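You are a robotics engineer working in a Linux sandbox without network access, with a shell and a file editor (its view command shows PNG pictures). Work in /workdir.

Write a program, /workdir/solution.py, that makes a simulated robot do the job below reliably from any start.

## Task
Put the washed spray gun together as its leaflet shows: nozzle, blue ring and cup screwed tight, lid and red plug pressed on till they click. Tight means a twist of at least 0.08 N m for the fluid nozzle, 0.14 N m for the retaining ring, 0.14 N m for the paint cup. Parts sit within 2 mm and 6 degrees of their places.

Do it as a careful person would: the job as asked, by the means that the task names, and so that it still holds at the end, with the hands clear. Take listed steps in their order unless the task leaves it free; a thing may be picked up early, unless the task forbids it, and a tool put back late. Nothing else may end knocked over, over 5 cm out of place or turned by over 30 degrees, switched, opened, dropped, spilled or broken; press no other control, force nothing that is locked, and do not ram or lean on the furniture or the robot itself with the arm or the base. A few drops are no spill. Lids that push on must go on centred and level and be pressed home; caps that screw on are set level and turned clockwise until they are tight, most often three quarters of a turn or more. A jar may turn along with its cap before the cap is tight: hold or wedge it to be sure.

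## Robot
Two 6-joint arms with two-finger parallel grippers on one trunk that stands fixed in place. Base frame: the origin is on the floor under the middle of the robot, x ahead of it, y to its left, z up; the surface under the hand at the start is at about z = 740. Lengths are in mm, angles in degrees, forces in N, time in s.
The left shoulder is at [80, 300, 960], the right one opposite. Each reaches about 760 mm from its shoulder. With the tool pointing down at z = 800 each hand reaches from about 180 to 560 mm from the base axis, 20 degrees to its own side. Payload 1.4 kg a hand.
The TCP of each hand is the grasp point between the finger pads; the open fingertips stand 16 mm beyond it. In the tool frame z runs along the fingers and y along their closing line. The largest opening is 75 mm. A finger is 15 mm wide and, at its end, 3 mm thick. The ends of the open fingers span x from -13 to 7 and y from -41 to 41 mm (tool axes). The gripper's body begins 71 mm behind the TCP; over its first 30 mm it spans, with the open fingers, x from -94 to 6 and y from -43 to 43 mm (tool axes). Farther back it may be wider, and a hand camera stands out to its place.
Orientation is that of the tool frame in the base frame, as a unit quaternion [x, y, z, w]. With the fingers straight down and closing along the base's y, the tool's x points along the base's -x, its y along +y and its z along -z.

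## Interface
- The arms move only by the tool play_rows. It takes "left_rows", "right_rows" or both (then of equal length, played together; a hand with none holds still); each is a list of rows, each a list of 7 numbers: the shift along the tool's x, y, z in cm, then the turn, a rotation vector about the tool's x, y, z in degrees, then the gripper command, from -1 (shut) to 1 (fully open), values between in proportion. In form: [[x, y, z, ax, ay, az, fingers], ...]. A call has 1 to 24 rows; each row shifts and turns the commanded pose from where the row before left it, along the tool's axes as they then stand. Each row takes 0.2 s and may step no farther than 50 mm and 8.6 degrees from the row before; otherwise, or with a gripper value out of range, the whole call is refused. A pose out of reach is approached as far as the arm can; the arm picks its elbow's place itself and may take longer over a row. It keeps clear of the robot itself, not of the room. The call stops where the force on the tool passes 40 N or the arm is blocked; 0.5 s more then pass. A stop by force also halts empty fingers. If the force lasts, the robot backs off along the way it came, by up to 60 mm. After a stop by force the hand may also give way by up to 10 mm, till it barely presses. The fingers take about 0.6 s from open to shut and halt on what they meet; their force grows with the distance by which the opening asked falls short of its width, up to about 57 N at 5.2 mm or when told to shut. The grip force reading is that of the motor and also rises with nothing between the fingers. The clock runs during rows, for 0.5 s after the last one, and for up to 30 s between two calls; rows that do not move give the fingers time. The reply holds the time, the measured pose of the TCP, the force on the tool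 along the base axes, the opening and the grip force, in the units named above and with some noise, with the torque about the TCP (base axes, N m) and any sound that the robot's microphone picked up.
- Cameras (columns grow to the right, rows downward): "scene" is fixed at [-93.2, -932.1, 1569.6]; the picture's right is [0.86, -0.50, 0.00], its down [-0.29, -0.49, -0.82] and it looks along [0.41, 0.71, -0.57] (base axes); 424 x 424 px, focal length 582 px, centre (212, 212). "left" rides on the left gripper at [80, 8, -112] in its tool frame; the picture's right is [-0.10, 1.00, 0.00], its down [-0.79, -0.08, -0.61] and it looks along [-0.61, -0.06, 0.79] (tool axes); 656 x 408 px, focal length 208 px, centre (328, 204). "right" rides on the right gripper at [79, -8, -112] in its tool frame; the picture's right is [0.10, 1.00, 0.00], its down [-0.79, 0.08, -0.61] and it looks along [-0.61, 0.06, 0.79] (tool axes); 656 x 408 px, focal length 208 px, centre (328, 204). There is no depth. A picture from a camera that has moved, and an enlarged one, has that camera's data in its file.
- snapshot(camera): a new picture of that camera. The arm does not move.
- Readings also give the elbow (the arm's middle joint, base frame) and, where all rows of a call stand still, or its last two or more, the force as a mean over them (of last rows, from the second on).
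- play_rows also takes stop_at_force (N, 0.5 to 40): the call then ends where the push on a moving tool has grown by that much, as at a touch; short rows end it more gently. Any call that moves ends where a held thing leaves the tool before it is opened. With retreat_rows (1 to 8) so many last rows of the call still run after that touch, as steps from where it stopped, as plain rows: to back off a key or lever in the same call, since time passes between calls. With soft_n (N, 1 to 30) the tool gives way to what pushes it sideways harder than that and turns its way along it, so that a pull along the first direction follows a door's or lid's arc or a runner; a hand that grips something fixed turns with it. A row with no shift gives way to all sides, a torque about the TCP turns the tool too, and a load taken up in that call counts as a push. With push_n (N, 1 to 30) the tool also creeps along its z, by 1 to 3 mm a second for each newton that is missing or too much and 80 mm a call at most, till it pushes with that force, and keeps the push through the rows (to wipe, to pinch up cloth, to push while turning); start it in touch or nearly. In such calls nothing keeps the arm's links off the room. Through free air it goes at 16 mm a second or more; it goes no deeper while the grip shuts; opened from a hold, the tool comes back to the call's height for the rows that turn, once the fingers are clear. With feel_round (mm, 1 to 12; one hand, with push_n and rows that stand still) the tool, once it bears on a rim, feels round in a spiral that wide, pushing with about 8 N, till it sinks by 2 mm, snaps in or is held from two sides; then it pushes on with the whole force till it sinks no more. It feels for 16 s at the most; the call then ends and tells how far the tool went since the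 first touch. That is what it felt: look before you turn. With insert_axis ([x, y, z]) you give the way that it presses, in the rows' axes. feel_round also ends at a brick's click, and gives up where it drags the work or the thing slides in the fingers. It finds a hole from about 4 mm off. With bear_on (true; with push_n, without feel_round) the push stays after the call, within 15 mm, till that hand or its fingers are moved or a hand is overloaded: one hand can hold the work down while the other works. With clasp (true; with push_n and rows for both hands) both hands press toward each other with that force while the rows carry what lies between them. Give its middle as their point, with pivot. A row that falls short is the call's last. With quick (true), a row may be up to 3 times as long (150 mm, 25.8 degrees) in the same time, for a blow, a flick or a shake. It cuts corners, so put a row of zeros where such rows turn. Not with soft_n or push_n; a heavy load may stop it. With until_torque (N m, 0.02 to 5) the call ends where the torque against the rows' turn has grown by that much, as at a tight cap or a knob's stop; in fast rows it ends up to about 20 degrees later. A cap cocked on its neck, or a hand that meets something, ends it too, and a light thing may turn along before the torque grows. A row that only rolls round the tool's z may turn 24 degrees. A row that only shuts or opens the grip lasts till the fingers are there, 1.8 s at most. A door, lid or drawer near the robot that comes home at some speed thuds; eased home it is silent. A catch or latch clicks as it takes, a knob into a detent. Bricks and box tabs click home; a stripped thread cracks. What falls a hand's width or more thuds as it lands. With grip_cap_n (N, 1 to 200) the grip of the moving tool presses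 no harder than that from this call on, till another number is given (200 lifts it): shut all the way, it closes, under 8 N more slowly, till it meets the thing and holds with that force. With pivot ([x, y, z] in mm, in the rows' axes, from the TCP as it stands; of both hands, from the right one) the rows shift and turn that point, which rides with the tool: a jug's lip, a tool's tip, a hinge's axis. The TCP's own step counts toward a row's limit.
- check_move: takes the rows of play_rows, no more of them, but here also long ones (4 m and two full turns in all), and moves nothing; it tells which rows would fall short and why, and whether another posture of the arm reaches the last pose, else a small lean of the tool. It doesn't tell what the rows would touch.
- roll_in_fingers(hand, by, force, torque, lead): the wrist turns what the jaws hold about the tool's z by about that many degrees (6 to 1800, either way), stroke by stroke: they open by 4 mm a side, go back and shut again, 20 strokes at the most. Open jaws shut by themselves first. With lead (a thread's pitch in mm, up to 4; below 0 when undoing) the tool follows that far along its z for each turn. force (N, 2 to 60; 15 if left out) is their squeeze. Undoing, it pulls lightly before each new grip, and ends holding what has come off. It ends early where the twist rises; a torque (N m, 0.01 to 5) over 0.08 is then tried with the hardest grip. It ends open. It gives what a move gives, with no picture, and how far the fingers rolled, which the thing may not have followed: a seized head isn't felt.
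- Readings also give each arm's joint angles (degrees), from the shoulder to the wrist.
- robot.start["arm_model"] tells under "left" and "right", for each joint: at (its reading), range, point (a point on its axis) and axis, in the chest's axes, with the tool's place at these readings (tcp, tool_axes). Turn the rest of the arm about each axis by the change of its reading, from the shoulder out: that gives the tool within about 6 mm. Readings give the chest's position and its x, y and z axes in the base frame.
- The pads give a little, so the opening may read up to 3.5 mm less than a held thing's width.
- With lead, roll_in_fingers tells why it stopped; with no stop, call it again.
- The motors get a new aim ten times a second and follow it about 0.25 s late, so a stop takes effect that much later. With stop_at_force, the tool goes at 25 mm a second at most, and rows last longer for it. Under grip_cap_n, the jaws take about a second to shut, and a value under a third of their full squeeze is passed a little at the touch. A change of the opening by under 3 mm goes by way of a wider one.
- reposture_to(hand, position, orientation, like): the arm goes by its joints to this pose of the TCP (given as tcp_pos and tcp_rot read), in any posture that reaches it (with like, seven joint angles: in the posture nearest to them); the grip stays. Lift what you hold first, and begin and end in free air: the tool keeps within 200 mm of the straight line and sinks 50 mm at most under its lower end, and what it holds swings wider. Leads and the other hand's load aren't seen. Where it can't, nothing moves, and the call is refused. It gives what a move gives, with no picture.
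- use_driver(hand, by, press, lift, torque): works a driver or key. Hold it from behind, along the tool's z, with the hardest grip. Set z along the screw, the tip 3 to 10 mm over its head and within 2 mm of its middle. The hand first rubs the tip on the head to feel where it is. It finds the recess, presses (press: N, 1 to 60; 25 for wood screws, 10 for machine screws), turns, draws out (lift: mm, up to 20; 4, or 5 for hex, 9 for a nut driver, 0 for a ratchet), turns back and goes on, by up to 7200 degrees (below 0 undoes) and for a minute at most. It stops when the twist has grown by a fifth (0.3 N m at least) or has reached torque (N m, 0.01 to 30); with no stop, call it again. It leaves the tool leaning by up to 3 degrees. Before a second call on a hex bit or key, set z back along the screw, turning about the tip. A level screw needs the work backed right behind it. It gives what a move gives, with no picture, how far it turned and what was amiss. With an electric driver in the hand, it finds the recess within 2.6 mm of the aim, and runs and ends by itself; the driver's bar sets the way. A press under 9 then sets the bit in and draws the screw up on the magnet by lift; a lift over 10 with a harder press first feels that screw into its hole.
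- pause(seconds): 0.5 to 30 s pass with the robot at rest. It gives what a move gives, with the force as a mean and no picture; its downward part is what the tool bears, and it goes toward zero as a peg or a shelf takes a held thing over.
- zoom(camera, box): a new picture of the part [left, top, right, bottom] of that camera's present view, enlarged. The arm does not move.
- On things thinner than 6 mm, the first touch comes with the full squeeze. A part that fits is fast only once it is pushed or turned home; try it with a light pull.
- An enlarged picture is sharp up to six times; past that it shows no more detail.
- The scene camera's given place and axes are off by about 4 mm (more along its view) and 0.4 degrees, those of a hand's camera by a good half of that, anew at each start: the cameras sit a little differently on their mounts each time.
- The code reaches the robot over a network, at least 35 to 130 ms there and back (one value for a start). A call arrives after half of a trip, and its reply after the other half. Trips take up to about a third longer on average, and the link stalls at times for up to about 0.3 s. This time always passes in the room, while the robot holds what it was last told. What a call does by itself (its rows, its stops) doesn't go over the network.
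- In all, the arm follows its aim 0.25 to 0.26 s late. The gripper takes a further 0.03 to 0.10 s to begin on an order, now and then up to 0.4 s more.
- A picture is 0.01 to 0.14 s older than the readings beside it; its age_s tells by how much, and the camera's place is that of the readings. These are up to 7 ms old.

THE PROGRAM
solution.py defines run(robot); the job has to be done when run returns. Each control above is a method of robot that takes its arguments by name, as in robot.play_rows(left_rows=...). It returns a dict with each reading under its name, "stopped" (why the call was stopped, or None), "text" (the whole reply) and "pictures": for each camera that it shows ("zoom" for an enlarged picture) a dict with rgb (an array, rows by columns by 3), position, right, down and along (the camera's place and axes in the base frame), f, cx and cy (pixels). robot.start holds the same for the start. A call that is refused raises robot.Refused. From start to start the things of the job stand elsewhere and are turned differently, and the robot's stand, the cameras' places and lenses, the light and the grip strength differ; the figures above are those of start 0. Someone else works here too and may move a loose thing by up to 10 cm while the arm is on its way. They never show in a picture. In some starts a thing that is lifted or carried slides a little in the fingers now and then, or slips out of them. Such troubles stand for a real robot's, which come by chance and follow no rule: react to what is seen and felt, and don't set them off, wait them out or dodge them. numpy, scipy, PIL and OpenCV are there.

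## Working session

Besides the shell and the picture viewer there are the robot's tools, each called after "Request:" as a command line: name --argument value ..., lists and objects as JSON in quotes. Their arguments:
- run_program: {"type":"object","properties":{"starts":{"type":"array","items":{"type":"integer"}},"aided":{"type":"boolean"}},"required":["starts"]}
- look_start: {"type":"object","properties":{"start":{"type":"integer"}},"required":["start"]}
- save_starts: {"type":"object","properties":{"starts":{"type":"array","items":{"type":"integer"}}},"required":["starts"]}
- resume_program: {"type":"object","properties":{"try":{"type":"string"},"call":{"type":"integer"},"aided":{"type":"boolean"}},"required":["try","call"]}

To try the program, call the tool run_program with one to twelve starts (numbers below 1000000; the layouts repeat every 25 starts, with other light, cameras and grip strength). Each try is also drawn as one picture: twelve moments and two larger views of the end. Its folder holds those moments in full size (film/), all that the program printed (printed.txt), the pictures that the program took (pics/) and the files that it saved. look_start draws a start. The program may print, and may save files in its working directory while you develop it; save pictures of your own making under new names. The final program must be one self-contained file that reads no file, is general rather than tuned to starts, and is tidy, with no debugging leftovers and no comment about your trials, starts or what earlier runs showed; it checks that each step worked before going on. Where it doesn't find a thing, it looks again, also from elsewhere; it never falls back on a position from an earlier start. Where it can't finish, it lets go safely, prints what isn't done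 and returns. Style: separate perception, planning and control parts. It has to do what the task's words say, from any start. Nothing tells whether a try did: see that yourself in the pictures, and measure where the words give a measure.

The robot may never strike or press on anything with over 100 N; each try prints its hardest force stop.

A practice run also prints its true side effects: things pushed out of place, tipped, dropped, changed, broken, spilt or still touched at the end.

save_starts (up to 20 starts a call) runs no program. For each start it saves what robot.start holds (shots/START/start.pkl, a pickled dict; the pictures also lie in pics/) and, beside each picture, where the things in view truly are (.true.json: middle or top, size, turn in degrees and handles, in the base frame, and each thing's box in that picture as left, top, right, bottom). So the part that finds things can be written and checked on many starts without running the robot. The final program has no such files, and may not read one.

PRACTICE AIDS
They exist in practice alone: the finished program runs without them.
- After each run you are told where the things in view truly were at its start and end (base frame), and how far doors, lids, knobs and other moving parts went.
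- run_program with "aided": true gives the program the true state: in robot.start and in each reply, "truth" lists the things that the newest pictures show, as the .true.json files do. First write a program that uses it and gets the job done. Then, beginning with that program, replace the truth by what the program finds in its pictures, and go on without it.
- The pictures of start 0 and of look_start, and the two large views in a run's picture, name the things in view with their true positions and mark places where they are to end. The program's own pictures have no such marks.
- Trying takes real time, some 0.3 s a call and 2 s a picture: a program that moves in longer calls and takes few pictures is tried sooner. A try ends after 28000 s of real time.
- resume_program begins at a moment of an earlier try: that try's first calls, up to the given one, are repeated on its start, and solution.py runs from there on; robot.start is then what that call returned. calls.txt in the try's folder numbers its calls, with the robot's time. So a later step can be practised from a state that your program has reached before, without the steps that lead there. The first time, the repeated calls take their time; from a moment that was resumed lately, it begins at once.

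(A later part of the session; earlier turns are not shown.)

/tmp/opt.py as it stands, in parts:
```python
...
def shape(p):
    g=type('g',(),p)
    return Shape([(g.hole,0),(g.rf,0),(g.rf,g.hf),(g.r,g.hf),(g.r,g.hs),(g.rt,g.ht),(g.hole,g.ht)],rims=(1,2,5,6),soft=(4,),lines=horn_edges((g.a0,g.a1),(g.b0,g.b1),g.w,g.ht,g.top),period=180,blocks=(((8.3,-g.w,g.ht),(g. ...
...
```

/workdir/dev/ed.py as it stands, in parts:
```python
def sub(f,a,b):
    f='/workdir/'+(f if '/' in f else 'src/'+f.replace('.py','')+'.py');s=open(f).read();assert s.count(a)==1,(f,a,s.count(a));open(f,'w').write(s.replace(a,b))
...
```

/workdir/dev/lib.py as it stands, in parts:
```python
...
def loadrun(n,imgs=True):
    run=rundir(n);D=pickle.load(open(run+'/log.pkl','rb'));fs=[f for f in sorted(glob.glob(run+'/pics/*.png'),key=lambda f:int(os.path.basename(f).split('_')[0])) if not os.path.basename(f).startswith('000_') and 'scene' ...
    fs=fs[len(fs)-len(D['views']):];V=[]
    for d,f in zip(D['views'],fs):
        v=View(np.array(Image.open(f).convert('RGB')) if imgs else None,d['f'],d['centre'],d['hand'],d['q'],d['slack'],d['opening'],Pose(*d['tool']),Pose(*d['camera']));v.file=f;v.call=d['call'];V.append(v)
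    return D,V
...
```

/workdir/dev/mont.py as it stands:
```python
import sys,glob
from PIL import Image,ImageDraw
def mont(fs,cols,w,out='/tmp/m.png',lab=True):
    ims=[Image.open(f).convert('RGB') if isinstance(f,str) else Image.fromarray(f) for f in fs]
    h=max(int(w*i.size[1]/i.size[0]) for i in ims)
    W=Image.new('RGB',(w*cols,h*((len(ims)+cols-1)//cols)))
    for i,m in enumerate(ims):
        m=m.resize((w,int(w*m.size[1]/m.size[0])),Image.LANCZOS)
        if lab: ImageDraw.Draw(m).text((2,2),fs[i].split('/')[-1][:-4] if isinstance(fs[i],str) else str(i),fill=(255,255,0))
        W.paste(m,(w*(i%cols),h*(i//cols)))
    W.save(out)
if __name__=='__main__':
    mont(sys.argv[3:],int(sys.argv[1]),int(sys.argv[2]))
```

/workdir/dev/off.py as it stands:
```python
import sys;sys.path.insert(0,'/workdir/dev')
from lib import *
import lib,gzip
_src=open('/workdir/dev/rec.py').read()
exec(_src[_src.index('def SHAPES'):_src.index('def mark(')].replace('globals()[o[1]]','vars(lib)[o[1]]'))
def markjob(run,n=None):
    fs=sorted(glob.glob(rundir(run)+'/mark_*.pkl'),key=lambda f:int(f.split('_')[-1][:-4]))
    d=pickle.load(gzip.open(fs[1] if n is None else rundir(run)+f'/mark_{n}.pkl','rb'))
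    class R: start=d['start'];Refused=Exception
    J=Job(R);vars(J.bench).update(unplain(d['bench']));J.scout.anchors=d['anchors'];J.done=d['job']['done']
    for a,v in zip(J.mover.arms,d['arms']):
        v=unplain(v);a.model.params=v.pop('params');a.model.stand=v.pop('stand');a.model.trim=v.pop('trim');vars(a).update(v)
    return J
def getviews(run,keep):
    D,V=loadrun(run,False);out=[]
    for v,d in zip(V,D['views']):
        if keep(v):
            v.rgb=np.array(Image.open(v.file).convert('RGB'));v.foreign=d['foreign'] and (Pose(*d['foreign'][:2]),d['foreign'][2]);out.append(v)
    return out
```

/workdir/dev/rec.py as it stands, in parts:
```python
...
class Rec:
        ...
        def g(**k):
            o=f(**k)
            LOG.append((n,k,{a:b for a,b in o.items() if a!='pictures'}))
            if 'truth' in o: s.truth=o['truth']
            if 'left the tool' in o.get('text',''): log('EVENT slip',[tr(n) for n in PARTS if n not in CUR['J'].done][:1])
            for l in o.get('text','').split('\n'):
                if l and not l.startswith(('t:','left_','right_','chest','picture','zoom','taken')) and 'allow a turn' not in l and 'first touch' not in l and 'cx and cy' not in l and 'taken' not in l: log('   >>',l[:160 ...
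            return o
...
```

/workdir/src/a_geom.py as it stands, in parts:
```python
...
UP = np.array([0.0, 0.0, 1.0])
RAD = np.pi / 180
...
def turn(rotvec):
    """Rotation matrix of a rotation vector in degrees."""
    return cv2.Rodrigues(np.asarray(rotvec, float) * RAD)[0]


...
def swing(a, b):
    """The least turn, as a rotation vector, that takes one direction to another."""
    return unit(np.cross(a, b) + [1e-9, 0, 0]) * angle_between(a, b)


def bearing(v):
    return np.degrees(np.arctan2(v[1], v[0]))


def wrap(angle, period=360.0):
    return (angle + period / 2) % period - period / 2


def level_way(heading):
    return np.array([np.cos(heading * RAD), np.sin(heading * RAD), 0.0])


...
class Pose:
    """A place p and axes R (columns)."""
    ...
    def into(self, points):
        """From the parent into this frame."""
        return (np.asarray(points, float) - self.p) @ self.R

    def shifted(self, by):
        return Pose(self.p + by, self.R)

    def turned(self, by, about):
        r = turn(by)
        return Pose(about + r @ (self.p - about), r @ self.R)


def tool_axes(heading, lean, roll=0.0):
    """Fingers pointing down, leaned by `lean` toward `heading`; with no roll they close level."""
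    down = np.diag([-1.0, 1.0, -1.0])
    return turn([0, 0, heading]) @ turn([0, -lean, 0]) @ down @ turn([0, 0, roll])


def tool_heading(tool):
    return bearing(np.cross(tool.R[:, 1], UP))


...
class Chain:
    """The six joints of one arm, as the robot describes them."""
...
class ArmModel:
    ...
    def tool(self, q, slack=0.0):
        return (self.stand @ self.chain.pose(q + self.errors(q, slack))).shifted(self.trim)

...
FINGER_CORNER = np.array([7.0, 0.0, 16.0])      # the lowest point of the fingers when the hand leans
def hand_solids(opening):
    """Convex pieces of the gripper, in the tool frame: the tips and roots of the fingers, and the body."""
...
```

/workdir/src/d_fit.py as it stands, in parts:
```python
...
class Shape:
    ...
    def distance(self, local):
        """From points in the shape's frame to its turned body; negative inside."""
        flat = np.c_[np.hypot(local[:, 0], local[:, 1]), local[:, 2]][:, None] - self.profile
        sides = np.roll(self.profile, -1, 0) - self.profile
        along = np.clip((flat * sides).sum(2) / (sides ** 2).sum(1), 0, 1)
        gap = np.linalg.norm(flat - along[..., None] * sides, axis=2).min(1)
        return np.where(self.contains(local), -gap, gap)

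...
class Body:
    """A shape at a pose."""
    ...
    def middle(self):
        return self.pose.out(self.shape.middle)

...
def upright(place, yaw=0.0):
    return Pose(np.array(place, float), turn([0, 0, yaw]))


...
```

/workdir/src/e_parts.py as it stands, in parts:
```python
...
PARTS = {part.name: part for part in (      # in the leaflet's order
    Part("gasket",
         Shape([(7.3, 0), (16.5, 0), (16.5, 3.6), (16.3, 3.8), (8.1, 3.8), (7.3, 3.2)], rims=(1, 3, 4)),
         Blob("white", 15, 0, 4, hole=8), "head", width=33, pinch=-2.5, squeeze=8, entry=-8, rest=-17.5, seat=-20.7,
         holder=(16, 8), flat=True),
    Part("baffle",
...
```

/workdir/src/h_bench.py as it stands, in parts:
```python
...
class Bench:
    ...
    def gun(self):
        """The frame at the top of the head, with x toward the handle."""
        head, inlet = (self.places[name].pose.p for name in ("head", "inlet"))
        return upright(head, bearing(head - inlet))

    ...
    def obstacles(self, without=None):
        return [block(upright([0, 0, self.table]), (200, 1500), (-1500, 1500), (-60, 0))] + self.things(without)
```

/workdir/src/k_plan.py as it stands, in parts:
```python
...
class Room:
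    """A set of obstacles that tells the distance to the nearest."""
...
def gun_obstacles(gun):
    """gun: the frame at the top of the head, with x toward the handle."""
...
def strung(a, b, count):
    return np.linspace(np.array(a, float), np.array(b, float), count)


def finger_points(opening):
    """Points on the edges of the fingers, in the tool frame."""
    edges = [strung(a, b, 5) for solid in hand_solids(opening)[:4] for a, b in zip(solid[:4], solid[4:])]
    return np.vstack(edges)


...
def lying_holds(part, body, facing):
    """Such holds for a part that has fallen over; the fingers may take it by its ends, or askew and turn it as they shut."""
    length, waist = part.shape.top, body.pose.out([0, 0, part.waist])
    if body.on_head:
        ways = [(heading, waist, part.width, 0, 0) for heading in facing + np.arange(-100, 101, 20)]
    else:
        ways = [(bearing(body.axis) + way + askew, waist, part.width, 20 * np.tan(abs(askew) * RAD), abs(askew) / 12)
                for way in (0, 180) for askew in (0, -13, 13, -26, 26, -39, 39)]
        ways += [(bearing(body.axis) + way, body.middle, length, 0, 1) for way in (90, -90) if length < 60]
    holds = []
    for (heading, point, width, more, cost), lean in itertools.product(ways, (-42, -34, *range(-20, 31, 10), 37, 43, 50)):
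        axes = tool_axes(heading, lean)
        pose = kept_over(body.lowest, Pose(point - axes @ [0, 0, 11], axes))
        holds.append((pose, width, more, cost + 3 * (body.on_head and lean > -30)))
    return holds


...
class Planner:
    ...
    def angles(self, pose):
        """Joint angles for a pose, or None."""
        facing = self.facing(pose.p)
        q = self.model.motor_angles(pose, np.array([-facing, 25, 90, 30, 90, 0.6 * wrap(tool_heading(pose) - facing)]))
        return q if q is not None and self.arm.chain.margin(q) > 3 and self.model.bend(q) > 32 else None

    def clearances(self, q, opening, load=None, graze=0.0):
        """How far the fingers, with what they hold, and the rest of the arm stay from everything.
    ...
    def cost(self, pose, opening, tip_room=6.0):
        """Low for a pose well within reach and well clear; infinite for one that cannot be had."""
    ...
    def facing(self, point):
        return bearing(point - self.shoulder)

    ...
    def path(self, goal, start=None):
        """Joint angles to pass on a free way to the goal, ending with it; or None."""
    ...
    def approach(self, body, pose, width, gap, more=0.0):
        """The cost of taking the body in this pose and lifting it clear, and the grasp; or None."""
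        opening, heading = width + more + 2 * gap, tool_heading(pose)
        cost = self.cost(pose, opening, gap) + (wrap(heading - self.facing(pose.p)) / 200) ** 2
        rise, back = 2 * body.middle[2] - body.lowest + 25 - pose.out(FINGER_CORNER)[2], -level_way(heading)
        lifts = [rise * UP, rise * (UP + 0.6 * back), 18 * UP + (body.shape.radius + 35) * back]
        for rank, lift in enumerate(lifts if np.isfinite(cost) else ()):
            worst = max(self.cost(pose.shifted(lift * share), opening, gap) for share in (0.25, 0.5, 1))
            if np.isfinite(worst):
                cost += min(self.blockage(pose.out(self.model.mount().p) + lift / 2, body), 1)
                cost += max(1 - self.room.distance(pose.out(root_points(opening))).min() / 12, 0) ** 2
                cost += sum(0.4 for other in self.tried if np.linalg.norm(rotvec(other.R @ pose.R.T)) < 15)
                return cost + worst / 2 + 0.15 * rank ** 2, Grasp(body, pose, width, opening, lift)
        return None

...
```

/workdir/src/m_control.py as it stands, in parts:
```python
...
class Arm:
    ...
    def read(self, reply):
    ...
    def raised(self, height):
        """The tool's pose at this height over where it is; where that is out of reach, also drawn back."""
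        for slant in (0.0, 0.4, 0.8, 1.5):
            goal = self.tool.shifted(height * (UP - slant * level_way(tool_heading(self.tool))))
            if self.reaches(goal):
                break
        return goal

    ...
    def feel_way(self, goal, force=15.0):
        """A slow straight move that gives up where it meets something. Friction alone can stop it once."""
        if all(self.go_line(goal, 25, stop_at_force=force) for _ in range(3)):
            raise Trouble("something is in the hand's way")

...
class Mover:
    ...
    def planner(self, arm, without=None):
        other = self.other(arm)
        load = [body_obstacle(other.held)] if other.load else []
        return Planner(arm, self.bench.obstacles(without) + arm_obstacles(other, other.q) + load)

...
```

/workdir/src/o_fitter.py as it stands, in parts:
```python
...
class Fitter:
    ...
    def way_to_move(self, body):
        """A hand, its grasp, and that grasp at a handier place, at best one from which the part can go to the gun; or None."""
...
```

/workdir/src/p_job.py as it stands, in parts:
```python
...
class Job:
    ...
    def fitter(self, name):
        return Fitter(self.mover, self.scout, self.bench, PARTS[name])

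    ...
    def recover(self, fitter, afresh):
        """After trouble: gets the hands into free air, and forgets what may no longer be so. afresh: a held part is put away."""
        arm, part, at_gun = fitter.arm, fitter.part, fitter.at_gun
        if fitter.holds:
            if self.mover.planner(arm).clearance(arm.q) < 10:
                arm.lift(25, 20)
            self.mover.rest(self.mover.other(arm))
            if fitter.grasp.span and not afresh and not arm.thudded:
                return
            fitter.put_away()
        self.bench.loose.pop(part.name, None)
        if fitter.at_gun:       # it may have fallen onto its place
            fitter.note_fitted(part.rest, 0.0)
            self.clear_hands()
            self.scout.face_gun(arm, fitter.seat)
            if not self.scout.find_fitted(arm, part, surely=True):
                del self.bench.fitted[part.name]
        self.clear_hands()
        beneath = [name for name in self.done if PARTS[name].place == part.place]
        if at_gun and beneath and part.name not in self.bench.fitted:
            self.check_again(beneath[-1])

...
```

View /tmp/m.png

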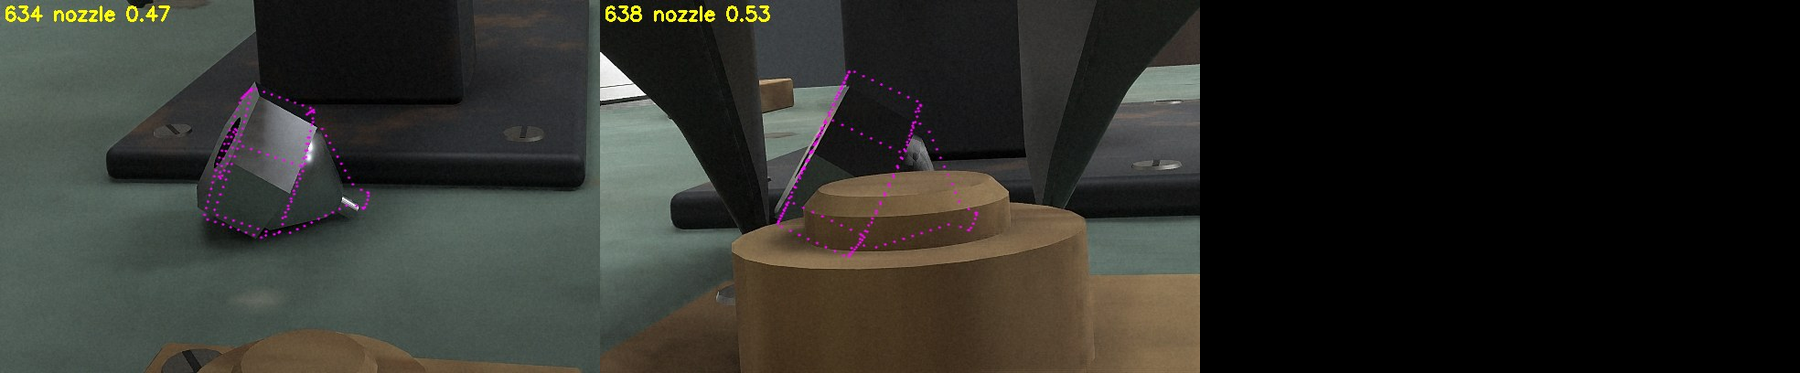

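```bash
cd /workdir && grep -n "def hand_solids" -B12 -A28 src/*.py | cut -c1-170; cat dev/shots.py; cat dev/lib.py | cut -c1-200
```

```text
src/a_geom.py-281-        u, v = pixels[..., 0], pixels[..., 1]
src/a_geom.py-282-        return (u >= border) & (v >= border) & (u <= width - 1 - border) & (v <= height - 1 - border)
src/a_geom.py-283-
src/a_geom.py-284-
src/a_geom.py-285-def box_corners(x, y, z):
src/a_geom.py-286-    return np.array([[a, b, c] for a in x for b in y for c in z], float)
src/a_geom.py-287-
src/a_geom.py-288-
src/a_geom.py-289-FINGER_SECTIONS = ((16, -6.5, 7, 2.6), (-6, -26, 7, 8.5), (-58, -70, 7, 40), (-72, -70, 7, 40))    # z, x from, x to, thickness
src/a_geom.py-290-FINGER_CORNER = np.array([7.0, 0.0, 16.0])      # the lowest point of the fingers when the hand leans
src/a_geom.py-291-
src/a_geom.py-292-
src/a_geom.py:293:def hand_solids(opening):
src/a_geom.py-294-    """Convex pieces of the gripper, in the tool frame: the tips and roots of the fingers, and the body."""
src/a_geom.py-295-    solids = []
src/a_geom.py-296-    for sections in (FINGER_SECTIONS[:2], FINGER_SECTIONS[1:]):
src/a_geom.py-297-        for side in (1, -1):
src/a_geom.py-298-            solids.append(np.array([(x, side * (opening / 2 + y), z) for z, low, high, thick in sections
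src/a_geom.py-299-                                    for x, y in ((low, 0), (high, 0), (low + thick / 8, thick), (high - thick / 3, thick))]))
src/a_geom.py-300-    return solids + [box_corners((-94, 6), (-45, 45), (-69, -101)), box_corners((-78, -10), (-34, 34), (-100, -190))]
src/a_geom.py-301-
src/a_geom.py-302-
src/a_geom.py-303-def hand_mask(view, grow):
src/a_geom.py-304-    """True where the camera's own hand may cover the picture, grown by so many pixels."""
src/a_geom.py-305-    mask = np.zeros(view.rgb.shape[:2], np.uint8)
src/a_geom.py-306-    for solid in hand_solids(view.opening):
src/a_geom.py-307-        pixels = np.clip(view.project(view.tool.out(solid))[0], -2e4, 2e4)
src/a_geom.py-308-        cv2.fillConvexPoly(mask, cv2.convexHull(np.round(pixels).astype(np.int32)), 1)
src/a_geom.py-309-    return cv2.dilate(mask, np.ones((2 * grow + 1,) * 2, np.uint8)) > 0
import sys,glob;sys.path.insert(0,'/workdir/dev')
from mont import mont
n=sys.argv[1].split('_');run=glob.glob(f'/workdir/runs/{int(n[0]):03d}_'+(f'start{n[1]}' if len(n)>1 else '*'))[0]
want=[]
for x in sys.argv[2].split(','):
    a=x.split('-');want+=range(int(a[0]),int(a[-1])+1)
fs=[f for c in want for f in glob.glob(run+f'/shot{c:04d}.jpg')];a=[int(x) for x in sys.argv[3:]]+[None]*2
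mont(fs,a[0] or 4,a[1] or 400,lab=False);print(len(fs))
import glob,pickle,json,os,sys,time
_ns=globals()
for _f in sorted(glob.glob('/workdir/src/*.py')): exec(compile(open(_f).read(),_f,'exec'),_ns)
from PIL import Image
np.set_printoptions(precision=2,suppress=True,linewidth=200)
sys.path.insert(0,'/workdir/dev')
from mont import mont
def lastrun(): return sorted(glob.glob('/workdir/runs/*'))[-1]
def rundir(n):
    n=str(n).split('_');return glob.glob(f'/workdir/runs/{int(n[0]):03d}_'+(f'start{n[1]}' if len(n)>1 else '*'))[0]
def truth(s):
    T={}
    for c in ('scene','left','right'):
        d=json.load(open(f'/workdir/shots/{s}/pics/000_{c}.true.json'))
        for t in (d if isinstance(d,list) else d['things']): T[t['name']]=t
    return T
def loadrun(n,imgs=True):
    run=rundir(n);D=pickle.load(open(run+'/log.pkl','rb'));fs=[f for f in sorted(glob.glob(run+'/pics/*.png'),key=lambda f:int(os.path.basename(f).split('_')[0])) if not os.path.basename(f).startswith
    fs=fs[len(fs)-len(D['views']):];V=[]
    for d,f in zip(D['views'],fs):
        v=View(np.array(Image.open(f).convert('RGB')) if imgs else None,d['f'],d['centre'],d['hand'],d['q'],d['slack'],d['opening'],Pose(*d['tool']),Pose(*d['camera']));v.file=f;v.call=d['call'];V.app
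    return D,V
def draw(v,bodies,others=(),col=(255,0,255),up=1,crop=None):
    im=cv2.resize(v.rgb,None,fx=up,fy=up,interpolation=cv2.INTER_CUBIC)
    for b in bodies:
        _,px,_=seen_outline(v,b,.7,[o for o in list(others)+list(bodies) if o is not b])
        for p in (px+.5)*up-.5: cv2.circle(im,tuple(np.round(p*16).astype(int).tolist()),16,col,-1,cv2.LINE_AA,4)
    if crop:
        c,d=v.project(bodies[0].middle);r=crop*v.f/d*up;c=c*up
        im=cv2.warpAffine(im,np.array([[1,0,r-c[0]],[0,1,r-c[1]]]),(int(2*r),int(2*r)))
    return im
NAMES={'gasket':'head gasket','baffle':'air baffle','nozzle':'fluid nozzle','air cap':'air cap','ring':'retaining ring','filter':'stick filter','cup':'paint cup','strainer':'paint strainer','lid':'cup
def survey(s,level=True):
    D,V=loadrun(f'24_{s}');C=pickle.load(open(f'/workdir/cache/cal{s}.pkl','rb'))
    for v,c in zip(V,C['views']): v.tool,v.camera=Pose(*c[:2]),Pose(*c[2:])
    if level:
        T=pickle.load(open(f'/workdir/cache/tab{s}.pkl','rb'));st=C['stand']=Pose(*T['stand']);C['table']=T['table'];C['X']=st.out(C['X']);C['P']={}
        for h in HANDS: C['P'][h]=p=Palette.__new__(Palette);vars(p).update(T['P'][h])
        for v in V: v.tool,v.camera=st@v.tool,st@v.camera
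    return V,C
def truepos(s):
    T=truth(s);return {n:np.array([*T[m]['centre'][:2],T[m]['foot_top_z'][0]]) for n,m in NAMES.items() if m in T}
```

```bash
cd /workdir && cat src/n_scout.py
```

```text
# =====================================================================================
# Control: looking round
# =====================================================================================

SWEEP = (       # poses of the left hand, mirrored for the right: x, y, z, heading, lean, roll
    (330, 300, 960, -10, 45, 0), (370, 150, 1030, -25, 55, 50), (290, 130, 940, -5, 50, -50), (330, 140, 960, -5, 0, 0),
    (400, 60, 990, -10, 20, 0), (340, 80, 1040, -45, 45, 0), (490, 170, 970, -5, 15, 0), (540, 260, 1010, 0, 55, 25),
    (480, 340, 1000, -30, 40, -40), (450, 400, 1020, -35, 60, -20), (380, 270, 950, -50, 20, 20), (280, 250, 1060, 15, 40, -30))


def has_in_view(view, point, radius, farthest, least_slant):
    """Whether a view shows all of the ball round a point, from near enough and not too much from above."""
    line, ball = point - view.camera.p, point + radius * np.vstack([np.eye(3), -np.eye(3)])
    return np.linalg.norm(line) <= farthest and angle_between(line, -UP) >= least_slant and in_sight(view, ball).all()


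class Scout:
    """Moves the cameras about to find things, and keeps the bench up to date."""

    def __init__(self, mover, bench):
        self.mover, self.bench = mover, bench
        self.first_look = None  # the space over the table as the first survey saw it
        self.anchors = {}       # for a hand and a place on the gun: the joint angles and the trim at its last good look

    def sweep(self, shift):
        """Pictures of the bench from all round."""
        views = []
        for arm in self.mover.arms:
            side = SIDE[arm.hand]
            arm.set_opening(arm.FULL_OPENING)
            for x, y, z, heading, lean, roll in SWEEP:
                planner, place = self.mover.planner(arm), (np.array([x, y, z]) + shift) * [1, side, 1]
                q = planner.angles(Pose(place, tool_axes(side * heading, lean, side * roll)))
                path = planner.path(q) if q is not None and planner.clearance(q) > 10 else None
                if path and not arm.go_joints(path, planner.paces(path), rest=2):
                    views.append(arm.picture())
            self.mover.rest(arm)
        return views

    def calibrate(self, views):
        """Learns from the views where the hands truly are, how the table lies and what stands tall on it."""
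        bench, models = self.bench, {arm.hand: arm.model for arm in self.mover.arms}
        sightings = match_tracks(views)
        if len(sightings) < 500:
            raise Trouble("the pictures show too little to go by")
        points = firm_points(views, sightings, *calibrate(models, views, sightings))
        bench.palettes = {hand: Palette([view for view in views if view.hand == hand], bench.table) for hand in HANDS}
        stand, bench.table = levelling(fit_table(views, bench.palettes, bench.table), np.array([450.0, 0.0]))
        for model in models.values():
            model.stand = stand
        for view in views:
            view.tool, view.camera = stand @ view.tool, stand @ view.camera
        bench.boards = find_boards(stand.out(points), bench.table)

    def survey(self, attempt):
        """Finds the gun, if it is not yet known, and all that stands on the table; at each attempt from other places."""
        bench, views = self.bench, self.sweep(min(attempt, 1) * 25 * level_way(140 * attempt))
        if not bench.palettes:
            self.calibrate(views)
        if not bench.places:
            self.find_gun(Volume(views, bench.palettes, bench.table, [HEAD_BLOB.colour, INLET_BLOB.colour], Grid(3), 190))
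        self.find_parts(Volume(views, bench.palettes, bench.table, [*COLOURS, "table"], Grid(3), 111))

    def find_gun(self, volume):
        """Takes the first guess at the gun's head and inlet that a close look with both hands bears out."""
        shapes, (aside, higher) = {"head": HEAD, "inlet": INLET}, INLET_FROM_HEAD
        for _, *guesses in volume.gun_candidates():
            self.bench.places = {name: Body(shape, upright(guess)) for (name, shape), guess in zip(shapes.items(), guesses)}
            middle = np.mean(guesses, 0) - 15 * UP
            if all(self.aim_camera(arm, middle, (-10, 0, 10), (25, 35)) for arm in self.mover.arms):
                fits = {name: spot_place([arm.picture_of(body.middle, 42) for arm in self.mover.arms], body.shape, body.pose.p)
                        for name, body in self.bench.places.items()}
                apart = fits["inlet"].body.pose.p - fits["head"].body.pose.p
                miss = np.hypot(np.hypot(*apart[:2]) - aside, apart[2] - higher)
                if miss < 4 and min(fit.support for fit in fits.values()) > FAIR_SUPPORT:
                    self.bench.places = {name: fit.body for name, fit in fits.items()}
                    return
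        self.bench.places = {}
        raise Trouble("the gun is not to be seen")

    def find_parts(self, volume):
        """Finds the loose parts that are not where the bench has them, and what else stands on the table."""
        bench = self.bench
        fixed = volume.covered(gun_obstacles(bench.gun), 8) | volume.covered(bench.boards, 12, range(10, 300, 20)) | volume.unseen
        bench.loose, bench.unknown = {name: body for name, body in bench.loose.items() if self.is_in_place(name)}, []
        guesses = self.guesses(volume, fixed)
        guessed = {name: Body(PARTS[name].shape, upright(places[0])) for name, places in guesses.items()}
        bench.loose.update(guessed)
        for name in sorted(guesses, key=lambda name: -guesses[name][0][1]):
            del bench.loose[name]
            body = self.find_part(PARTS[name], guesses[name])
            if body is None:
                bench.unknown.append(guessed[name])
                continue
            bench.loose[name] = body
            if in_holder(PARTS[name], body, bench.table):
                bench.holders[name] = disc([*body.pose.p[:2], bench.table], 15, PARTS[name].holder[1])
        bench.unknown = [thing for thing in bench.unknown
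                         if all(np.hypot(*(thing.middle - body.middle)[:2]) > thing.shape.radius + 25 for body in bench.bodies())]
        standing = [body_obstacle(body) for name, body in bench.loose.items() if not in_holder(PARTS[name], body, bench.table)]
        bench.clutter = volume.clutter(fixed | volume.covered(standing, 8, (4, 14, 24)), bench.holders.values())
        self.first_look = self.first_look or volume

    def guesses(self, volume, fixed):
        """Places for each part that is missing, the likeliest first; those where something new has turned up come before all."""
        bench = self.bench
        known = volume.covered(map(body_obstacle, bench.loose.values()), 3)
        missing = [part for name, part in PARTS.items() if name not in bench.loose and name not in bench.fitted]
        guesses = volume.guesses(missing, fixed | known)
        if self.first_look:
            gains = volume.gains(self.first_look)
            for name, places in guesses.items():
                new = gains.candidates(PARTS[name].looks, known | volume.unseen, 3)
                places[:0] = [place for score, place in new if score > 0.04]
        return guesses

    def find_part(self, part, guesses):
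        """The part as it rests near one of these places, or None."""
        fits = []
        for guess in guesses:
            fits += self.look_over(part, guess)
            if any(fit.support > GOOD_SUPPORT for fit in fits):
                break
        return max(fits, key=lambda fit: fit.support + 0.04 * (fit.body.tilt < 6)).body if fits else None

    def look_over(self, part, guess):
        """Fits of the part near a place, from more sides the less sure they are. Once work has begun, it may have fallen over."""
        bench, span = self.bench, 10 + part.shape.radius / 2
        trials = [Body(part.shape, upright([*guess[:2], bench.table + foot])) for foot in part.feet]
        views, standing, fallen = [], [], None
        while len(views) < 3 and (view := self.view_of(Body(part.shape, upright(guess)), span + 4, *views)):
            views.append(view)
            fits = [self.spot(view, part, trial, span) for trial in trials]
            standing.append(max(filter(None, fits), key=lambda fit: fit.support + 0.05 * (fit is fits[0]), default=None))
            if standing[-1] and standing[-1].support > GOOD_SUPPORT + 0.06 * bool(self.first_look and not part.flat):
                return standing[-1:]
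            if len(views) > 1:
                fallen = spot_fallen(views, bench.palettes, part, trials[-1].pose.p, span, bench.bodies(part.name))
                if not fallen or fallen.support > GOOD_SUPPORT:
                    break
        return [fallen] * bool(fallen) + standing * all(standing)

    def find_again(self, name):
        """Looks for a loose part about where it was. Returns whether it is there."""
        body = self.find_part(PARTS[name], [self.bench.loose[name].middle - PARTS[name].shape.middle])
        if body:
            self.bench.loose[name] = body
        return body is not None

    def spot(self, view, part, guess, span):
        return spot_part(view, self.bench.palettes[view.hand], part, guess, span, self.bench.table, self.bench.bodies(part.name))

    def is_in_place(self, name):
        """Whether a loose part still rests where it did; looked at from two sides if need be."""
        body, views = self.bench.loose[name], []
        while len(views) < 2 and (view := self.view_of(body, 6, *views)):
            if self.spot(view, PARTS[name], body, 6):
                return True
            views.append(view)
        return False

    def all_in_place(self, point):
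        return all(self.is_in_place(name) for name, body in self.bench.loose.items() if np.linalg.norm(body.pose.p - point) < 200)

    def aim_camera(self, arm, point, asides, elevations, dislike=lambda eye: 0.0):
        """Sets a camera on a point, from about the side of its shoulder. Returns whether that could be done."""
        planner = self.mover.planner(arm)
        q = planner.viewpoint(point, planner.facing(point) + np.array(asides), elevations, (240, 280, 330, 390), dislike)
        path = planner.path(q)
        if path is not None and np.abs(q - arm.q).max() > 3:
            arm.go_joints(path, planner.paces(path))
        return path is not None and np.abs(q - arm.q).max() < 10

    def view_of(self, body, span, *unlike):
        """An enlarged view of a body on the table, from another side than the views `unlike`; or None."""
        radius = body.shape.reach + span
        for arm in self.mover.nearest_first(body.middle):
            sight, wide = Planner(arm, self.bench.obstacles()), arm.wide_view()

            def dislike(eye):
                line = body.middle - eye
                apart = min((angle_between(line, body.middle - view.camera.p) for view in unlike), default=90)
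                if apart < 20:
                    return np.inf
                return 2 * sight.blockage(eye, body) + max(angle_between(line, -UP) - 50, 0) / 40 + max(42 - apart, 0) / 40
            if not has_in_view(wide, body.middle, radius, 360, 25) or dislike(wide.camera.p) > 0.3:
                self.mover.rest(self.mover.other(arm))
                if not self.aim_camera(arm, body.middle, (0, -20, 20, -40, 40), (45, 58, 33), dislike):
                    continue
            return arm.picture_of(body.middle, radius)
        return None

    def face_gun(self, arm, point):
        """Sees to it that a hand's camera has a point of the gun well in view."""
        if not has_in_view(arm.wide_view(), point, 15, 300, 45):
            self.mover.rest(self.mover.other(arm))
            if not self.aim_camera(arm, point, (-10, 0, 10), (25, 35)):
                raise Trouble("the hand finds no place to look from")

    def post_watcher(self, arm, point, apart=60):
        """Sets the other hand's camera where it sees the point from the side of this one's."""
        watcher, facing = self.mover.other(arm), bearing(point - arm.wide_view().camera.p)

        def dislike(eye):
            return ((abs(wrap(bearing(point - eye) - facing)) - apart) / 30) ** 2
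        if watcher.opening > 10:
            watcher.set_opening(4)
        if not self.aim_camera(watcher, point, range(-50, 51, 10), (20, 30), dislike):
            raise Trouble("the other hand finds no place to look from")

    def views_at_gun(self, arm, part, body):
        """Views from both hands of a body at the part's place, set right by that place; and what may hide the body."""
        place = self.bench.stack(part.place, part.name)
        beside = [self.bench.stack(name) for name in self.bench.places if name != part.place]
        heights = [b.pose.p[2] + z for b in (place, body) for z in (b.shape.bottom, b.shape.top)]
        middle = np.array([*place.pose.p[:2], (min(heights) + max(heights)) / 2])
        views = []
        for looker in (arm, self.mover.other(arm)):
            view, other = looker.picture_of(middle, np.ptp(heights) / 2 + 14), self.mover.other(looker)
            view.foreign = (other.tool, other.opening)
            self.set_right(looker, view, part.place, place, beside + [body.shifted(1.5 * UP)])
            views.append(view)
        return views, beside + [place]

    def set_right(self, arm, view, name, place, others):
        """Trims an arm and its view by a place on the gun; the less it has moved since it saw that, the less it can be off."""
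        last_q, trim = self.anchors.get((arm.hand, name), (None, np.zeros(3)))
        view.camera, view.tool = (pose.shifted(trim - arm.model.trim) for pose in (view.camera, view.tool))
        moved = np.inf if last_q is None else np.abs(arm.q - last_q).max()
        shift = anchor(view, place, min(2 + moved / 12, 6), others) if moved > 0.2 else None
        if shift is not None:
            trim = trim + shift
            self.anchors[arm.hand, name] = arm.q, trim
        arm.model.trim = trim

    def find_held(self, arm, part):
        """Finds how the held part stands at the gun, and so how it lies in the fingers."""
        for apart in (None, 40, 80):
            if apart:
                self.post_watcher(arm, arm.held.pose.p, apart)
            views, others = self.views_at_gun(arm, part, arm.held)
            spins = arm.held.spins(10) if apart else arm.held.turns(UP, (-6, 6) if part.shape.period else ())
            tips = arm.held.turns(arm.tool.R[:, 1], (0, -8, 8, -16, 16, -24, 24))
            fit = relate(views, tips + spins, (10, 3.5, 12), others, tool_heading(arm.tool))
            if fit.support > FAIR_SUPPORT and between_fingers(arm.tool, fit.body):
                arm.held = fit.body
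                return
        raise Trouble(f"the {part.name} is not to be seen in the fingers")

    def find_fitted(self, arm, part, apart=60, surely=False):
        """The part as it stands free on the gun, or None. surely: it takes more to be believed."""
        body = self.bench.fitted[part.name]
        self.post_watcher(arm, body.middle, apart)
        views, others = self.views_at_gun(arm, part, body)
        fit = relate(views, body.spins(), (3, 3, part.entry - part.seat + 2), others)
        return fit.body if fit.support > (GOOD_SUPPORT if surely or part.flat else FAIR_SUPPORT) else None
```

```bash
cd /workdir && cat > dev/tunder.py <<'E'
import sys;sys.path.insert(0,'/workdir/dev')
from off import *
J=markjob('55_141',645);b=J.bench
D,V=loadrun('55_141',False)
print([ (v.call,v.hand,round(v.f)) for v in V if 520<v.call<570 or v.call>715])
room=Room(gun_obstacles(b.gun));arm=J.mover.arms[0]
def dense(opening):
    out=[]
    for s in hand_solids(opening)[:4]:
        a,c=s[:4],s[4:8]
        for t in np.linspace(0,1,25):
            r=a+(c-a)*t
            for i,j in((0,1),(1,3),(3,2),(2,0)): out+=list(np.linspace(r[i],r[j],15))
    return np.array(out)
for n in (637,640,641,644,726,728,731,732):
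    o=D['log'][n-1][2];q=np.array(o['left_joint angles'])[Chain.USED];T=arm.model.tool(q);op=o['left_opening']
    d=room.distance(T.out(dense(op)));w=T.out(dense(op))[d.argmin()]
    print(n,op,'sparse',room.distance(T.out(finger_points(op))).min().round(1),'dense',d.min().round(1),'at',b.gun.into(w),T.into(w),'all',Room(b.obstacles('nozzle')).distance(T.out(dense(op))).min().round(1))
E
python3 dev/tunder.py
```

```text
[(521, 'left', 208), (523, 'left', 208), (525, 'left', 208), (527, 'left', 208), (529, 'left', 208), (531, 'left', 208), (533, 'left', 208), (535, 'left', 208), (537, 'left', 208), (539, 'left', 208), (541, 'left', 208), (543, 'left', 208), (547, 'right', 208), (549, 'right', 208), (551, 'right', 208), (553, 'right', 208), (555, 'right', 208), (557, 'right', 208), (559, 'right', 208), (561, 'right', 208), (563, 'right', 208), (565, 'right', 208), (567, 'right', 208), (716, 'left', 1238), (718, 'left', 1246), (720, 'left', 1246), (723, 'left', 1174), (727, 'left', 1246)]
637 35.0 sparse 3.9 dense 2.9 at [ 150.17  -10.69 -129.57] [-19.58  17.5  -29.83] all 1.1
640 35.0 sparse 4.1 dense 3.8 at [ 151.33  -11.31 -129.28] [-19.58  17.5  -29.83] all 1.3
641 19.5 sparse -2.2 dense -4.0 at [ 149.72   -3.65 -129.78] [-19.58   9.75 -29.83] all -4.0
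644 18.5 sparse -1.2 dense -2.7 at [ 148.51   -4.97 -128.29] [-22.33   9.25 -27.67] all -2.7
726 47.5 sparse 3.0 dense 0.7 at [ 132.38   12.65 -112.  ] [-37.65 -23.75 -34.17] all 0.7
728 21.8 sparse -1.8 dense -4.3 at [ 147.58    3.65 -129.56] [-13.3  -10.9  -34.17] all -4.3
731 21.8 sparse -2.9 dense -4.9 at [ 149.26    2.85 -130.07] [-12.64 -10.9  -32.  ] all -4.9
732 21.8 sparse -4.2 dense -5.8 at [ 147.76    2.23 -129.69] [-10.68 -10.9  -25.5 ] all -5.8
```

```bash
cd /workdir && cp -r src old/src_ctx10a && grep -n "def tool_axes" -A12 src/a_geom.py && grep -n "class Body" -A75 src/d_fit.py && cat > dev/tunder2.py <<'E'
import sys;sys.path.insert(0,'/workdir/dev')
from off import *
J=markjob('55_141',277);b=J.bench
print({k:v.pose.p.round() for k,v in {**b.loose,**b.holders}.items()});print([(o.pose.p.round(),np.round(o.half),round(bearing(o.pose.R[:,0]))) for o in b.clutter])
print('gun',b.gun.p,'table',b.table,'unknown',[u.pose.p for u in b.unknown])
def lying(name,p,h,t=90):
    b=Body(PARTS[name].shape,upright(np.array(p,float)));return Body(b.shape,b.pose.turned(swing(UP,np.sin(t*RAD)*level_way(h)+np.cos(t*RAD)*UP),b.pose.p))
body=lying('nozzle',[481,68,748],-162,124);F=J.fitter('nozzle');b.loose['nozzle']=body
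print('middle in gun',b.gun.into(body.middle),'lowest',body.lowest)
for arm in J.mover.arms:
  P=F.planner(arm);out=[]
  for pose,w,m,c in lying_holds(F.part,body,P.facing(body.middle)):
    q=P.angles(pose)
    lean=round(np.degrees(np.arctan2(pose.R[:,2]@level_way(tool_heading(pose)),-pose.R[2,2])))
    if q is not None: out.append((round(tool_heading(pose)),lean,round(w+m),*np.round(P.clearances(q,w+m+4,graze=4),1),round(P.clearances(q,w,graze=4)[0],1)))
  print(arm.hand,len(out))
  for o in sorted(out,key=lambda o:-min(o[3],o[4]-4,o[5]))[:14]: print('  ',*o)
E
python3 dev/tunder2.py
```

```text
108:def tool_axes(heading, lean, roll=0.0):
109-    """Fingers pointing down, leaned by `lean` toward `heading`; with no roll they close level."""
110-    down = np.diag([-1.0, 1.0, -1.0])
111-    return turn([0, 0, heading]) @ turn([0, -lean, 0]) @ down @ turn([0, 0, roll])
112-
113-
114-def tool_heading(tool):
115-    return bearing(np.cross(tool.R[:, 1], UP))
116-
117-
118-@dataclass
119-class Posture:
120-    """An arm at some joint angles: its tool, and a point on and the direction of each joint's axis."""
88:class Body:
89-    """A shape at a pose."""
90-    shape: Shape
91-    pose: Pose
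92-
93-    @property
94-    def middle(self):
95-        return self.pose.out(self.shape.middle)
96-
97-    @property
98-    def axis(self):
99-        return self.pose.R[:, 2]
100-
101-    @property
102-    def yaw(self):
103-        return bearing(self.pose.R[:, 0])
104-
105-    @property
106-    def tilt(self):
107-        return angle_between(self.axis, UP)
108-
109-    @property
110-    def lies(self):
111-        return self.tilt > 45
112-
113-    @property
114-    def on_head(self):
115-        return self.tilt > 155
116-
117-    @property
118-    def lowest(self):
119-        """The height of its lowest point."""
120-        return self.pose.p[2] + (self.shape.profile @ [-np.sin(self.tilt * RAD), self.axis[2]]).min()
121-
122-    def shifted(self, by):
123-        return Body(self.shape, self.pose.shifted(by))
124-
125-    def turned(self, by):
126-        return Body(self.shape, self.pose.turned(by, self.middle))
127-
128-    def turns(self, axis, angles):
129-        return [self.turned(axis * angle) for angle in angles]
130-
131-    def spins(self, step=7.5):
132-        """The body in all its turns about its own axis that look different."""
133-        return self.turns(self.axis, np.arange(0, max(self.shape.period, 1), step))
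134-
135-
136-class Stack:
137-    """Bodies that sit on one another and are fitted as one shape."""
138-    period = 0.0
139-
140-    def __init__(self, members):
141-        self.members = members
142-        self.bottom = min(m.pose.p[2] + m.shape.bottom for m in members)
143-        self.top = max(m.pose.p[2] + m.shape.top for m in members)
144-        self.radius = max(m.shape.radius for m in members)
145-        self.middle = np.array([0, 0, (self.bottom + self.top) / 2])
146-        self.reach = np.hypot(self.radius, (self.top - self.bottom) / 2)
147-
148-    def hides(self, local, eye, core=False, but=None):
149-        hidden = np.zeros(len(local), bool)
150-        for m in self.members:
151-            if m is not but:
152-                hidden |= m.shape.hides(m.pose.into(local), m.pose.into(eye), core)
153-        return hidden
154-
155-    def outline(self, eye, spacing):
156-        points, ways = [], []
157-        for m in self.members:
158-            local, along = m.shape.outline(m.pose.into(eye), spacing)
159-            seen = ~self.hides(m.pose.out(local), eye, core=True, but=m)
160-            points.append(m.pose.out(local[seen]))
161-            ways.append(along[seen] @ m.pose.R.T)
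162-        return np.vstack(points), np.vstack(ways)
163-
{'ring': array([538., 124., 734.]), 'air cap': array([392., 106., 735.]), 'strainer': array([ 391., -158.,  733.]), 'plug': array([ 613., -223.,  734.]), 'filter': array([ 529., -235.,  734.]), 'lid': array([ 358., -280.,  733.]), 'cup': array([ 529., -291.,  734.]), 'gasket': array([450., 140., 734.])}
[(array([ 513., -446.,  749.]), array([285.,  36.,  15.]), 0), (array([250., 422., 739.]), array([ 6., 10.,  4.]), 90), (array([449., 141., 738.]), array([26., 26.,  4.]), 90), (array([491., 369., 743.]), array([17., 32.,  9.]), 90), (array([587., 448., 749.]), array([125.,  30.,  15.]), 0), (array([496., 300., 743.]), array([14., 28.,  9.]), 90), (array([ 536., -273.,  745.]), array([68., 41., 11.]), 90), (array([605., 298., 743.]), array([16., 32.,  9.]), 90), (array([602., 369., 743.]), array([14., 29.,  9.]), 90), (array([ 616., -226.,  740.]), array([22., 24.,  6.]), 90), (array([704., 294., 745.]), array([23., 32., 10.]), 90), (array([706., 370., 745.]), array([24., 30., 10.]), 90)]
gun [469.26 -60.25 914.54] table 734.1259645161484 unknown []
middle in gun [ 125.39   -2.53 -172.8 ] lowest 734.2428657916332
left 85
   57 -34 35 -3.3 5.4 -0.3
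   -123 43 35 2.5 14.2 -3.4
   57 0 35 1.8 1.3 -3.9
   44 0 29 0.8 5.6 -4.0
   -72 50 22 -2.2 12.1 -4.1
   -123 37 35 3.7 3.7 -4.2
   -123 50 35 2.7 12.8 -4.2
   57 -20 35 -2.1 12.2 -5.1
   -72 43 22 -4.0 12.3 -5.9
   31 0 24 -4.4 1.1 -6.6
   57 -10 35 1.8 6.9 -6.7
   31 -10 24 -6.8 11.6 -6.0
   57 10 35 0.7 -3.2 -6.6
   -72 37 22 -5.6 1.6 -7.5
right 37
   -8 50 29 -10.5 -4.4 -9.6
   -21 50 35 -11.8 1.8 -8.7
   -21 43 35 -9.5 -7.9 -10.0
   5 50 24 -6.2 -9.9 -6.3
   -8 37 29 -5.0 -10.5 -0.2
   -8 43 29 -7.6 -11.1 -6.3
   5 43 24 -3.8 -11.9 -2.8
   -21 37 35 -9.6 -11.9 -7.3
   57 20 35 -5.5 -12.5 -11.5
   44 30 29 -6.8 -13.4 -10.3
   5 20 24 -10.5 -13.7 -7.0
   18 50 19 -9.5 -13.9 -8.9
   -21 30 35 -10.5 -15.4 -1.3
   18 43 19 -14.3 -15.5 -13.7
```

```bash
cd /workdir && cat > dev/tunder3.py <<'E'
exec(open('/workdir/dev/tunder2.py').read().split("for arm in J")[0])
rng=np.random.default_rng(0)
from scipy.spatial import ConvexHull
ang=np.radians(np.arange(0,360,10))
pts=body.pose.out([(r*np.cos(a),r*np.sin(a),z) for r,z in body.shape.profile for a in ang])
for without in ((),('ring','air cap')):
 for n in without: b.loose.pop(n)
 for arm in J.mover.arms:
  P=F.planner(arm);out=[];t=time.time()
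  for _ in range(40000):
    h=P.facing(body.middle)+rng.uniform(-130,130);lean=rng.uniform(-50,62);tip=rng.uniform(-30,30)*(rng.random()<.7)
    R=turn(level_way(h)*tip)@tool_axes(h,lean)
    s=pts@R[:,1];w=np.ptp(s);c=body.middle+R[:,1]*((s.max()+s.min())/2-body.middle@R[:,1])
    depth=rng.uniform(11,17);pose=Pose(c-R@[rng.uniform(-6,4),0,depth],R)
    low=pose.out(finger_points(w+4))[:,2].min()
    if low<b.table+1: continue
    f=[]
    for op in (w+4,w-4):
        tp=pose.out(finger_points(op));tp[:,2]=np.maximum(tp[:,2],b.table+5);f.append(P.room.distance(tp).min())
    if min(f)<0.7: continue
    q=P.angles(pose)
    if q is None: continue
    bulk=P.clearances(q,w+4,graze=4)[1]
    if bulk>4: out.append((round(h),round(lean),round(tip),round(w),round(depth),*np.round(f,1),round(bulk,1)))
  print(arm.hand,len(out),time.time()-t)
  for o in sorted(out,key=lambda o:-min(o[5],o[6]))[:14]: print('  ',*o)
E
python3 dev/tunder3.py
```

```text
{'ring': array([538., 124., 734.]), 'air cap': array([392., 106., 735.]), 'strainer': array([ 391., -158.,  733.]), 'plug': array([ 613., -223.,  734.]), 'filter': array([ 529., -235.,  734.]), 'lid': array([ 358., -280.,  733.]), 'cup': array([ 529., -291.,  734.]), 'gasket': array([450., 140., 734.])}
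[(array([ 513., -446.,  749.]), array([285.,  36.,  15.]), 0), (array([250., 422., 739.]), array([ 6., 10.,  4.]), 90), (array([449., 141., 738.]), array([26., 26.,  4.]), 90), (array([491., 369., 743.]), array([17., 32.,  9.]), 90), (array([587., 448., 749.]), array([125.,  30.,  15.]), 0), (array([496., 300., 743.]), array([14., 28.,  9.]), 90), (array([ 536., -273.,  745.]), array([68., 41., 11.]), 90), (array([605., 298., 743.]), array([16., 32.,  9.]), 90), (array([602., 369., 743.]), array([14., 29.,  9.]), 90), (array([ 616., -226.,  740.]), array([22., 24.,  6.]), 90), (array([704., 294., 745.]), array([23., 32., 10.]), 90), (array([706., 370., 745.]), array([24., 30., 10.]), 90)]
gun [469.26 -60.25 914.54] table 734.1259645161484 unknown []
middle in gun [ 125.39   -2.53 -172.8 ] lowest 734.2428657916332
left 24 34.124942779541016
   86 -36 -8 25 17 4.9 2.3 17.3
   90 -31 -6 25 12 2.2 2.4 18.5
   94 -39 -4 25 15 2.8 2.1 9.8
   83 -39 -10 25 14 2.0 1.8 10.8
   88 -16 -7 25 14 5.0 1.7 8.1
   94 -23 -4 25 16 5.0 1.7 15.2
   86 -36 -7 25 14 1.7 1.6 15.1
   93 -34 -6 25 16 5.0 1.6 18.4
   85 -29 -8 25 15 4.3 1.6 21.9
   93 -39 -6 25 16 3.2 1.5 11.3
   91 -18 -7 25 14 5.0 1.5 9.1
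   96 -34 -3 25 14 5.0 1.4 17.3
   96 -33 -2 25 17 5.2 1.4 22.0
   80 -32 -10 24 12 3.5 1.2 18.4
right 0 34.378687620162964
left 25 36.09825015068054
   -13 29 -19 21 17 2.2 2.9 11.8
   86 -41 -8 25 16 2.1 2.3 7.1
   84 -42 -9 25 14 2.1 2.0 5.1
   91 -26 -7 25 17 3.7 1.8 21.0
   78 -37 -12 24 17 3.2 1.8 14.7
   59 -40 0 22 17 1.8 4.1 11.3
   79 -18 -9 24 16 4.3 1.8 15.9
   76 -31 -11 24 16 3.6 1.7 23.1
   76 -21 -10 24 15 4.5 1.7 19.7
   75 -32 -13 24 15 4.5 1.7 20.2
   83 -15 -7 24 14 4.7 1.7 8.8
   95 -23 -3 25 16 4.0 1.4 16.8
   77 -36 -12 24 16 2.0 1.3 13.8
   91 -31 -5 25 14 5.0 1.3 21.3
right 0 36.017242431640625
```

```bash
cd /workdir && cat dev/ed.py && python3 - <<'E'
import sys;sys.path.insert(0,'/workdir/dev')
from ed import *
sub('k_plan','''def finger_points(opening):
    """Points on the edges of the fingers, in the tool frame."""
    edges = [strung(a, b, 5) for solid in hand_solids(opening)[:4] for a, b in zip(solid[:4], solid[4:])]
    return np.vstack(edges)
''','''@functools.lru_cache(64)
def finger_points(openings):
    """Points on the edges of the fingers, in the tool frame, at one opening or several."""
    solids = [solid for opening in np.ravel(openings) for solid in hand_solids(opening)[:4]]
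    return np.vstack([strung(a, b, 5 if a[2] > 0 else 8) for solid in solids for a, b in zip(solid[:4], solid[4:])])
''')
sub('k_plan','''        ways = [(bearing(body.axis) + way + askew, waist, part.width, 20 * np.tan(abs(askew) * RAD), abs(askew) / 12)
                for way in (0, 180) for askew in (0, -13, 13, -26, 26, -39, 39)]
        ways += [(bearing(body.axis) + way, body.middle, length, 0, 1) for way in (90, -90) if length < 60]
''','''        ways = [(bearing(body.axis) + way + askew, waist, part.width, 20 * np.tan(abs(askew) * RAD), abs(askew) / 12)
                for way in (0, 180) for askew in (0, -13, 13, -26, 26, -39, 39)]
        ways += [(bearing(body.axis) + way + askew, body.middle, length, part.width * abs(askew) * RAD, 1 + abs(askew) / 12)
                 for way in (90, -90) for askew in (0, -13, 13, -26, 26) if length < 60]
''')
sub('k_plan','''        cost = self.cost(pose, opening, gap) + (wrap(heading - self.facing(pose.p)) / 200) ** 2
        rise, back = 2 * body.middle[2] - body.lowest + 25 - pose.out(FINGER_CORNER)[2], -level_way(heading)
        lifts = [rise * UP, rise * (UP + 0.6 * back), 18 * UP + (body.shape.radius + 35) * back]
        for rank, lift in enumerate(lifts if np.isfinite(cost) else ()):
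            worst = max(self.cost(pose.shifted(lift * share), opening, gap) for share in (0.25, 0.5, 1))
''','''        cost = self.cost(pose, (opening, width), gap) + (wrap(heading - self.facing(pose.p)) / 200) ** 2
        rise, back = 2 * body.middle[2] - body.lowest + 25 - pose.out(FINGER_CORNER)[2], -level_way(heading)
        back *= -1 if pose.R[:, 2] @ back > 0.2 else 1
        lifts = [rise * UP, rise * (UP + 0.6 * back), 18 * UP + (body.shape.radius + 35) * back]
        for rank, lift in enumerate(lifts if np.isfinite(cost) else ()):
            worst = max(self.cost(pose.shifted(lift * share), (opening, width), gap) for share in (0.25, 0.5, 1))
''')
sub('p_job','''                arm.lift(25, 20)
''','''                arm.feel_way(arm.raised(25), 20)
''')
E
grep -n "arm.lift(\|\.lift(" src/*.py | grep -v "grasp\.\|place\."
cat > dev/tunder4.py <<'E'
exec(open('/workdir/dev/tunder2.py').read().split("for arm in J")[0])
t=time.time();r=F.way_to_move(body);print(time.time()-t)
def sh(g): return (g.body.middle.round(),round(tool_heading(g.pose)),round(np.degrees(np.arctan2(g.pose.R[:,2]@level_way(tool_heading(g.pose)),-g.pose.R[2,2]))),round(g.opening),g.lift.round())
print(r and (r[0].hand,sh(r[1]),sh(r[2])))
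E
python3 dev/tunder4.py | tail -2
```

```text
def sub(f,a,b):
    f='/workdir/'+(f if '/' in f else 'src/'+f.replace('.py','')+'.py');s=open(f).read();assert s.count(a)==1,(f,a,s.count(a));open(f,'w').write(s.replace(a,b))
def span(f,a,b,new):
    f='/workdir/'+(f if '/' in f else 'src/'+f.replace('.py','')+'.py');s=open(f).read();assert s.count(a)==1,(f,a,s.count(a));i=s.index(a);j=len(s) if b is None else s.index(b,i+1);open(f,'w').write(s[:i]+new+s[j:])
src/o_fitter.py:149:        arm.lift(40)
src/o_fitter.py:253:        arm.lift(stack.pose.p[2] + stack.shape.top + 20 - arm.tool.out(FINGER_CORNER)[2])
src/p_job.py:129:                arm.lift(40)
15.12666392326355
('left', (array([472.,  65., 742.]), 95, -34, 39, array([-2., 19., 31.])), (array([350.,  -0., 742.]), -149, -34, 34, array([ 0.,  0., 31.])))
```

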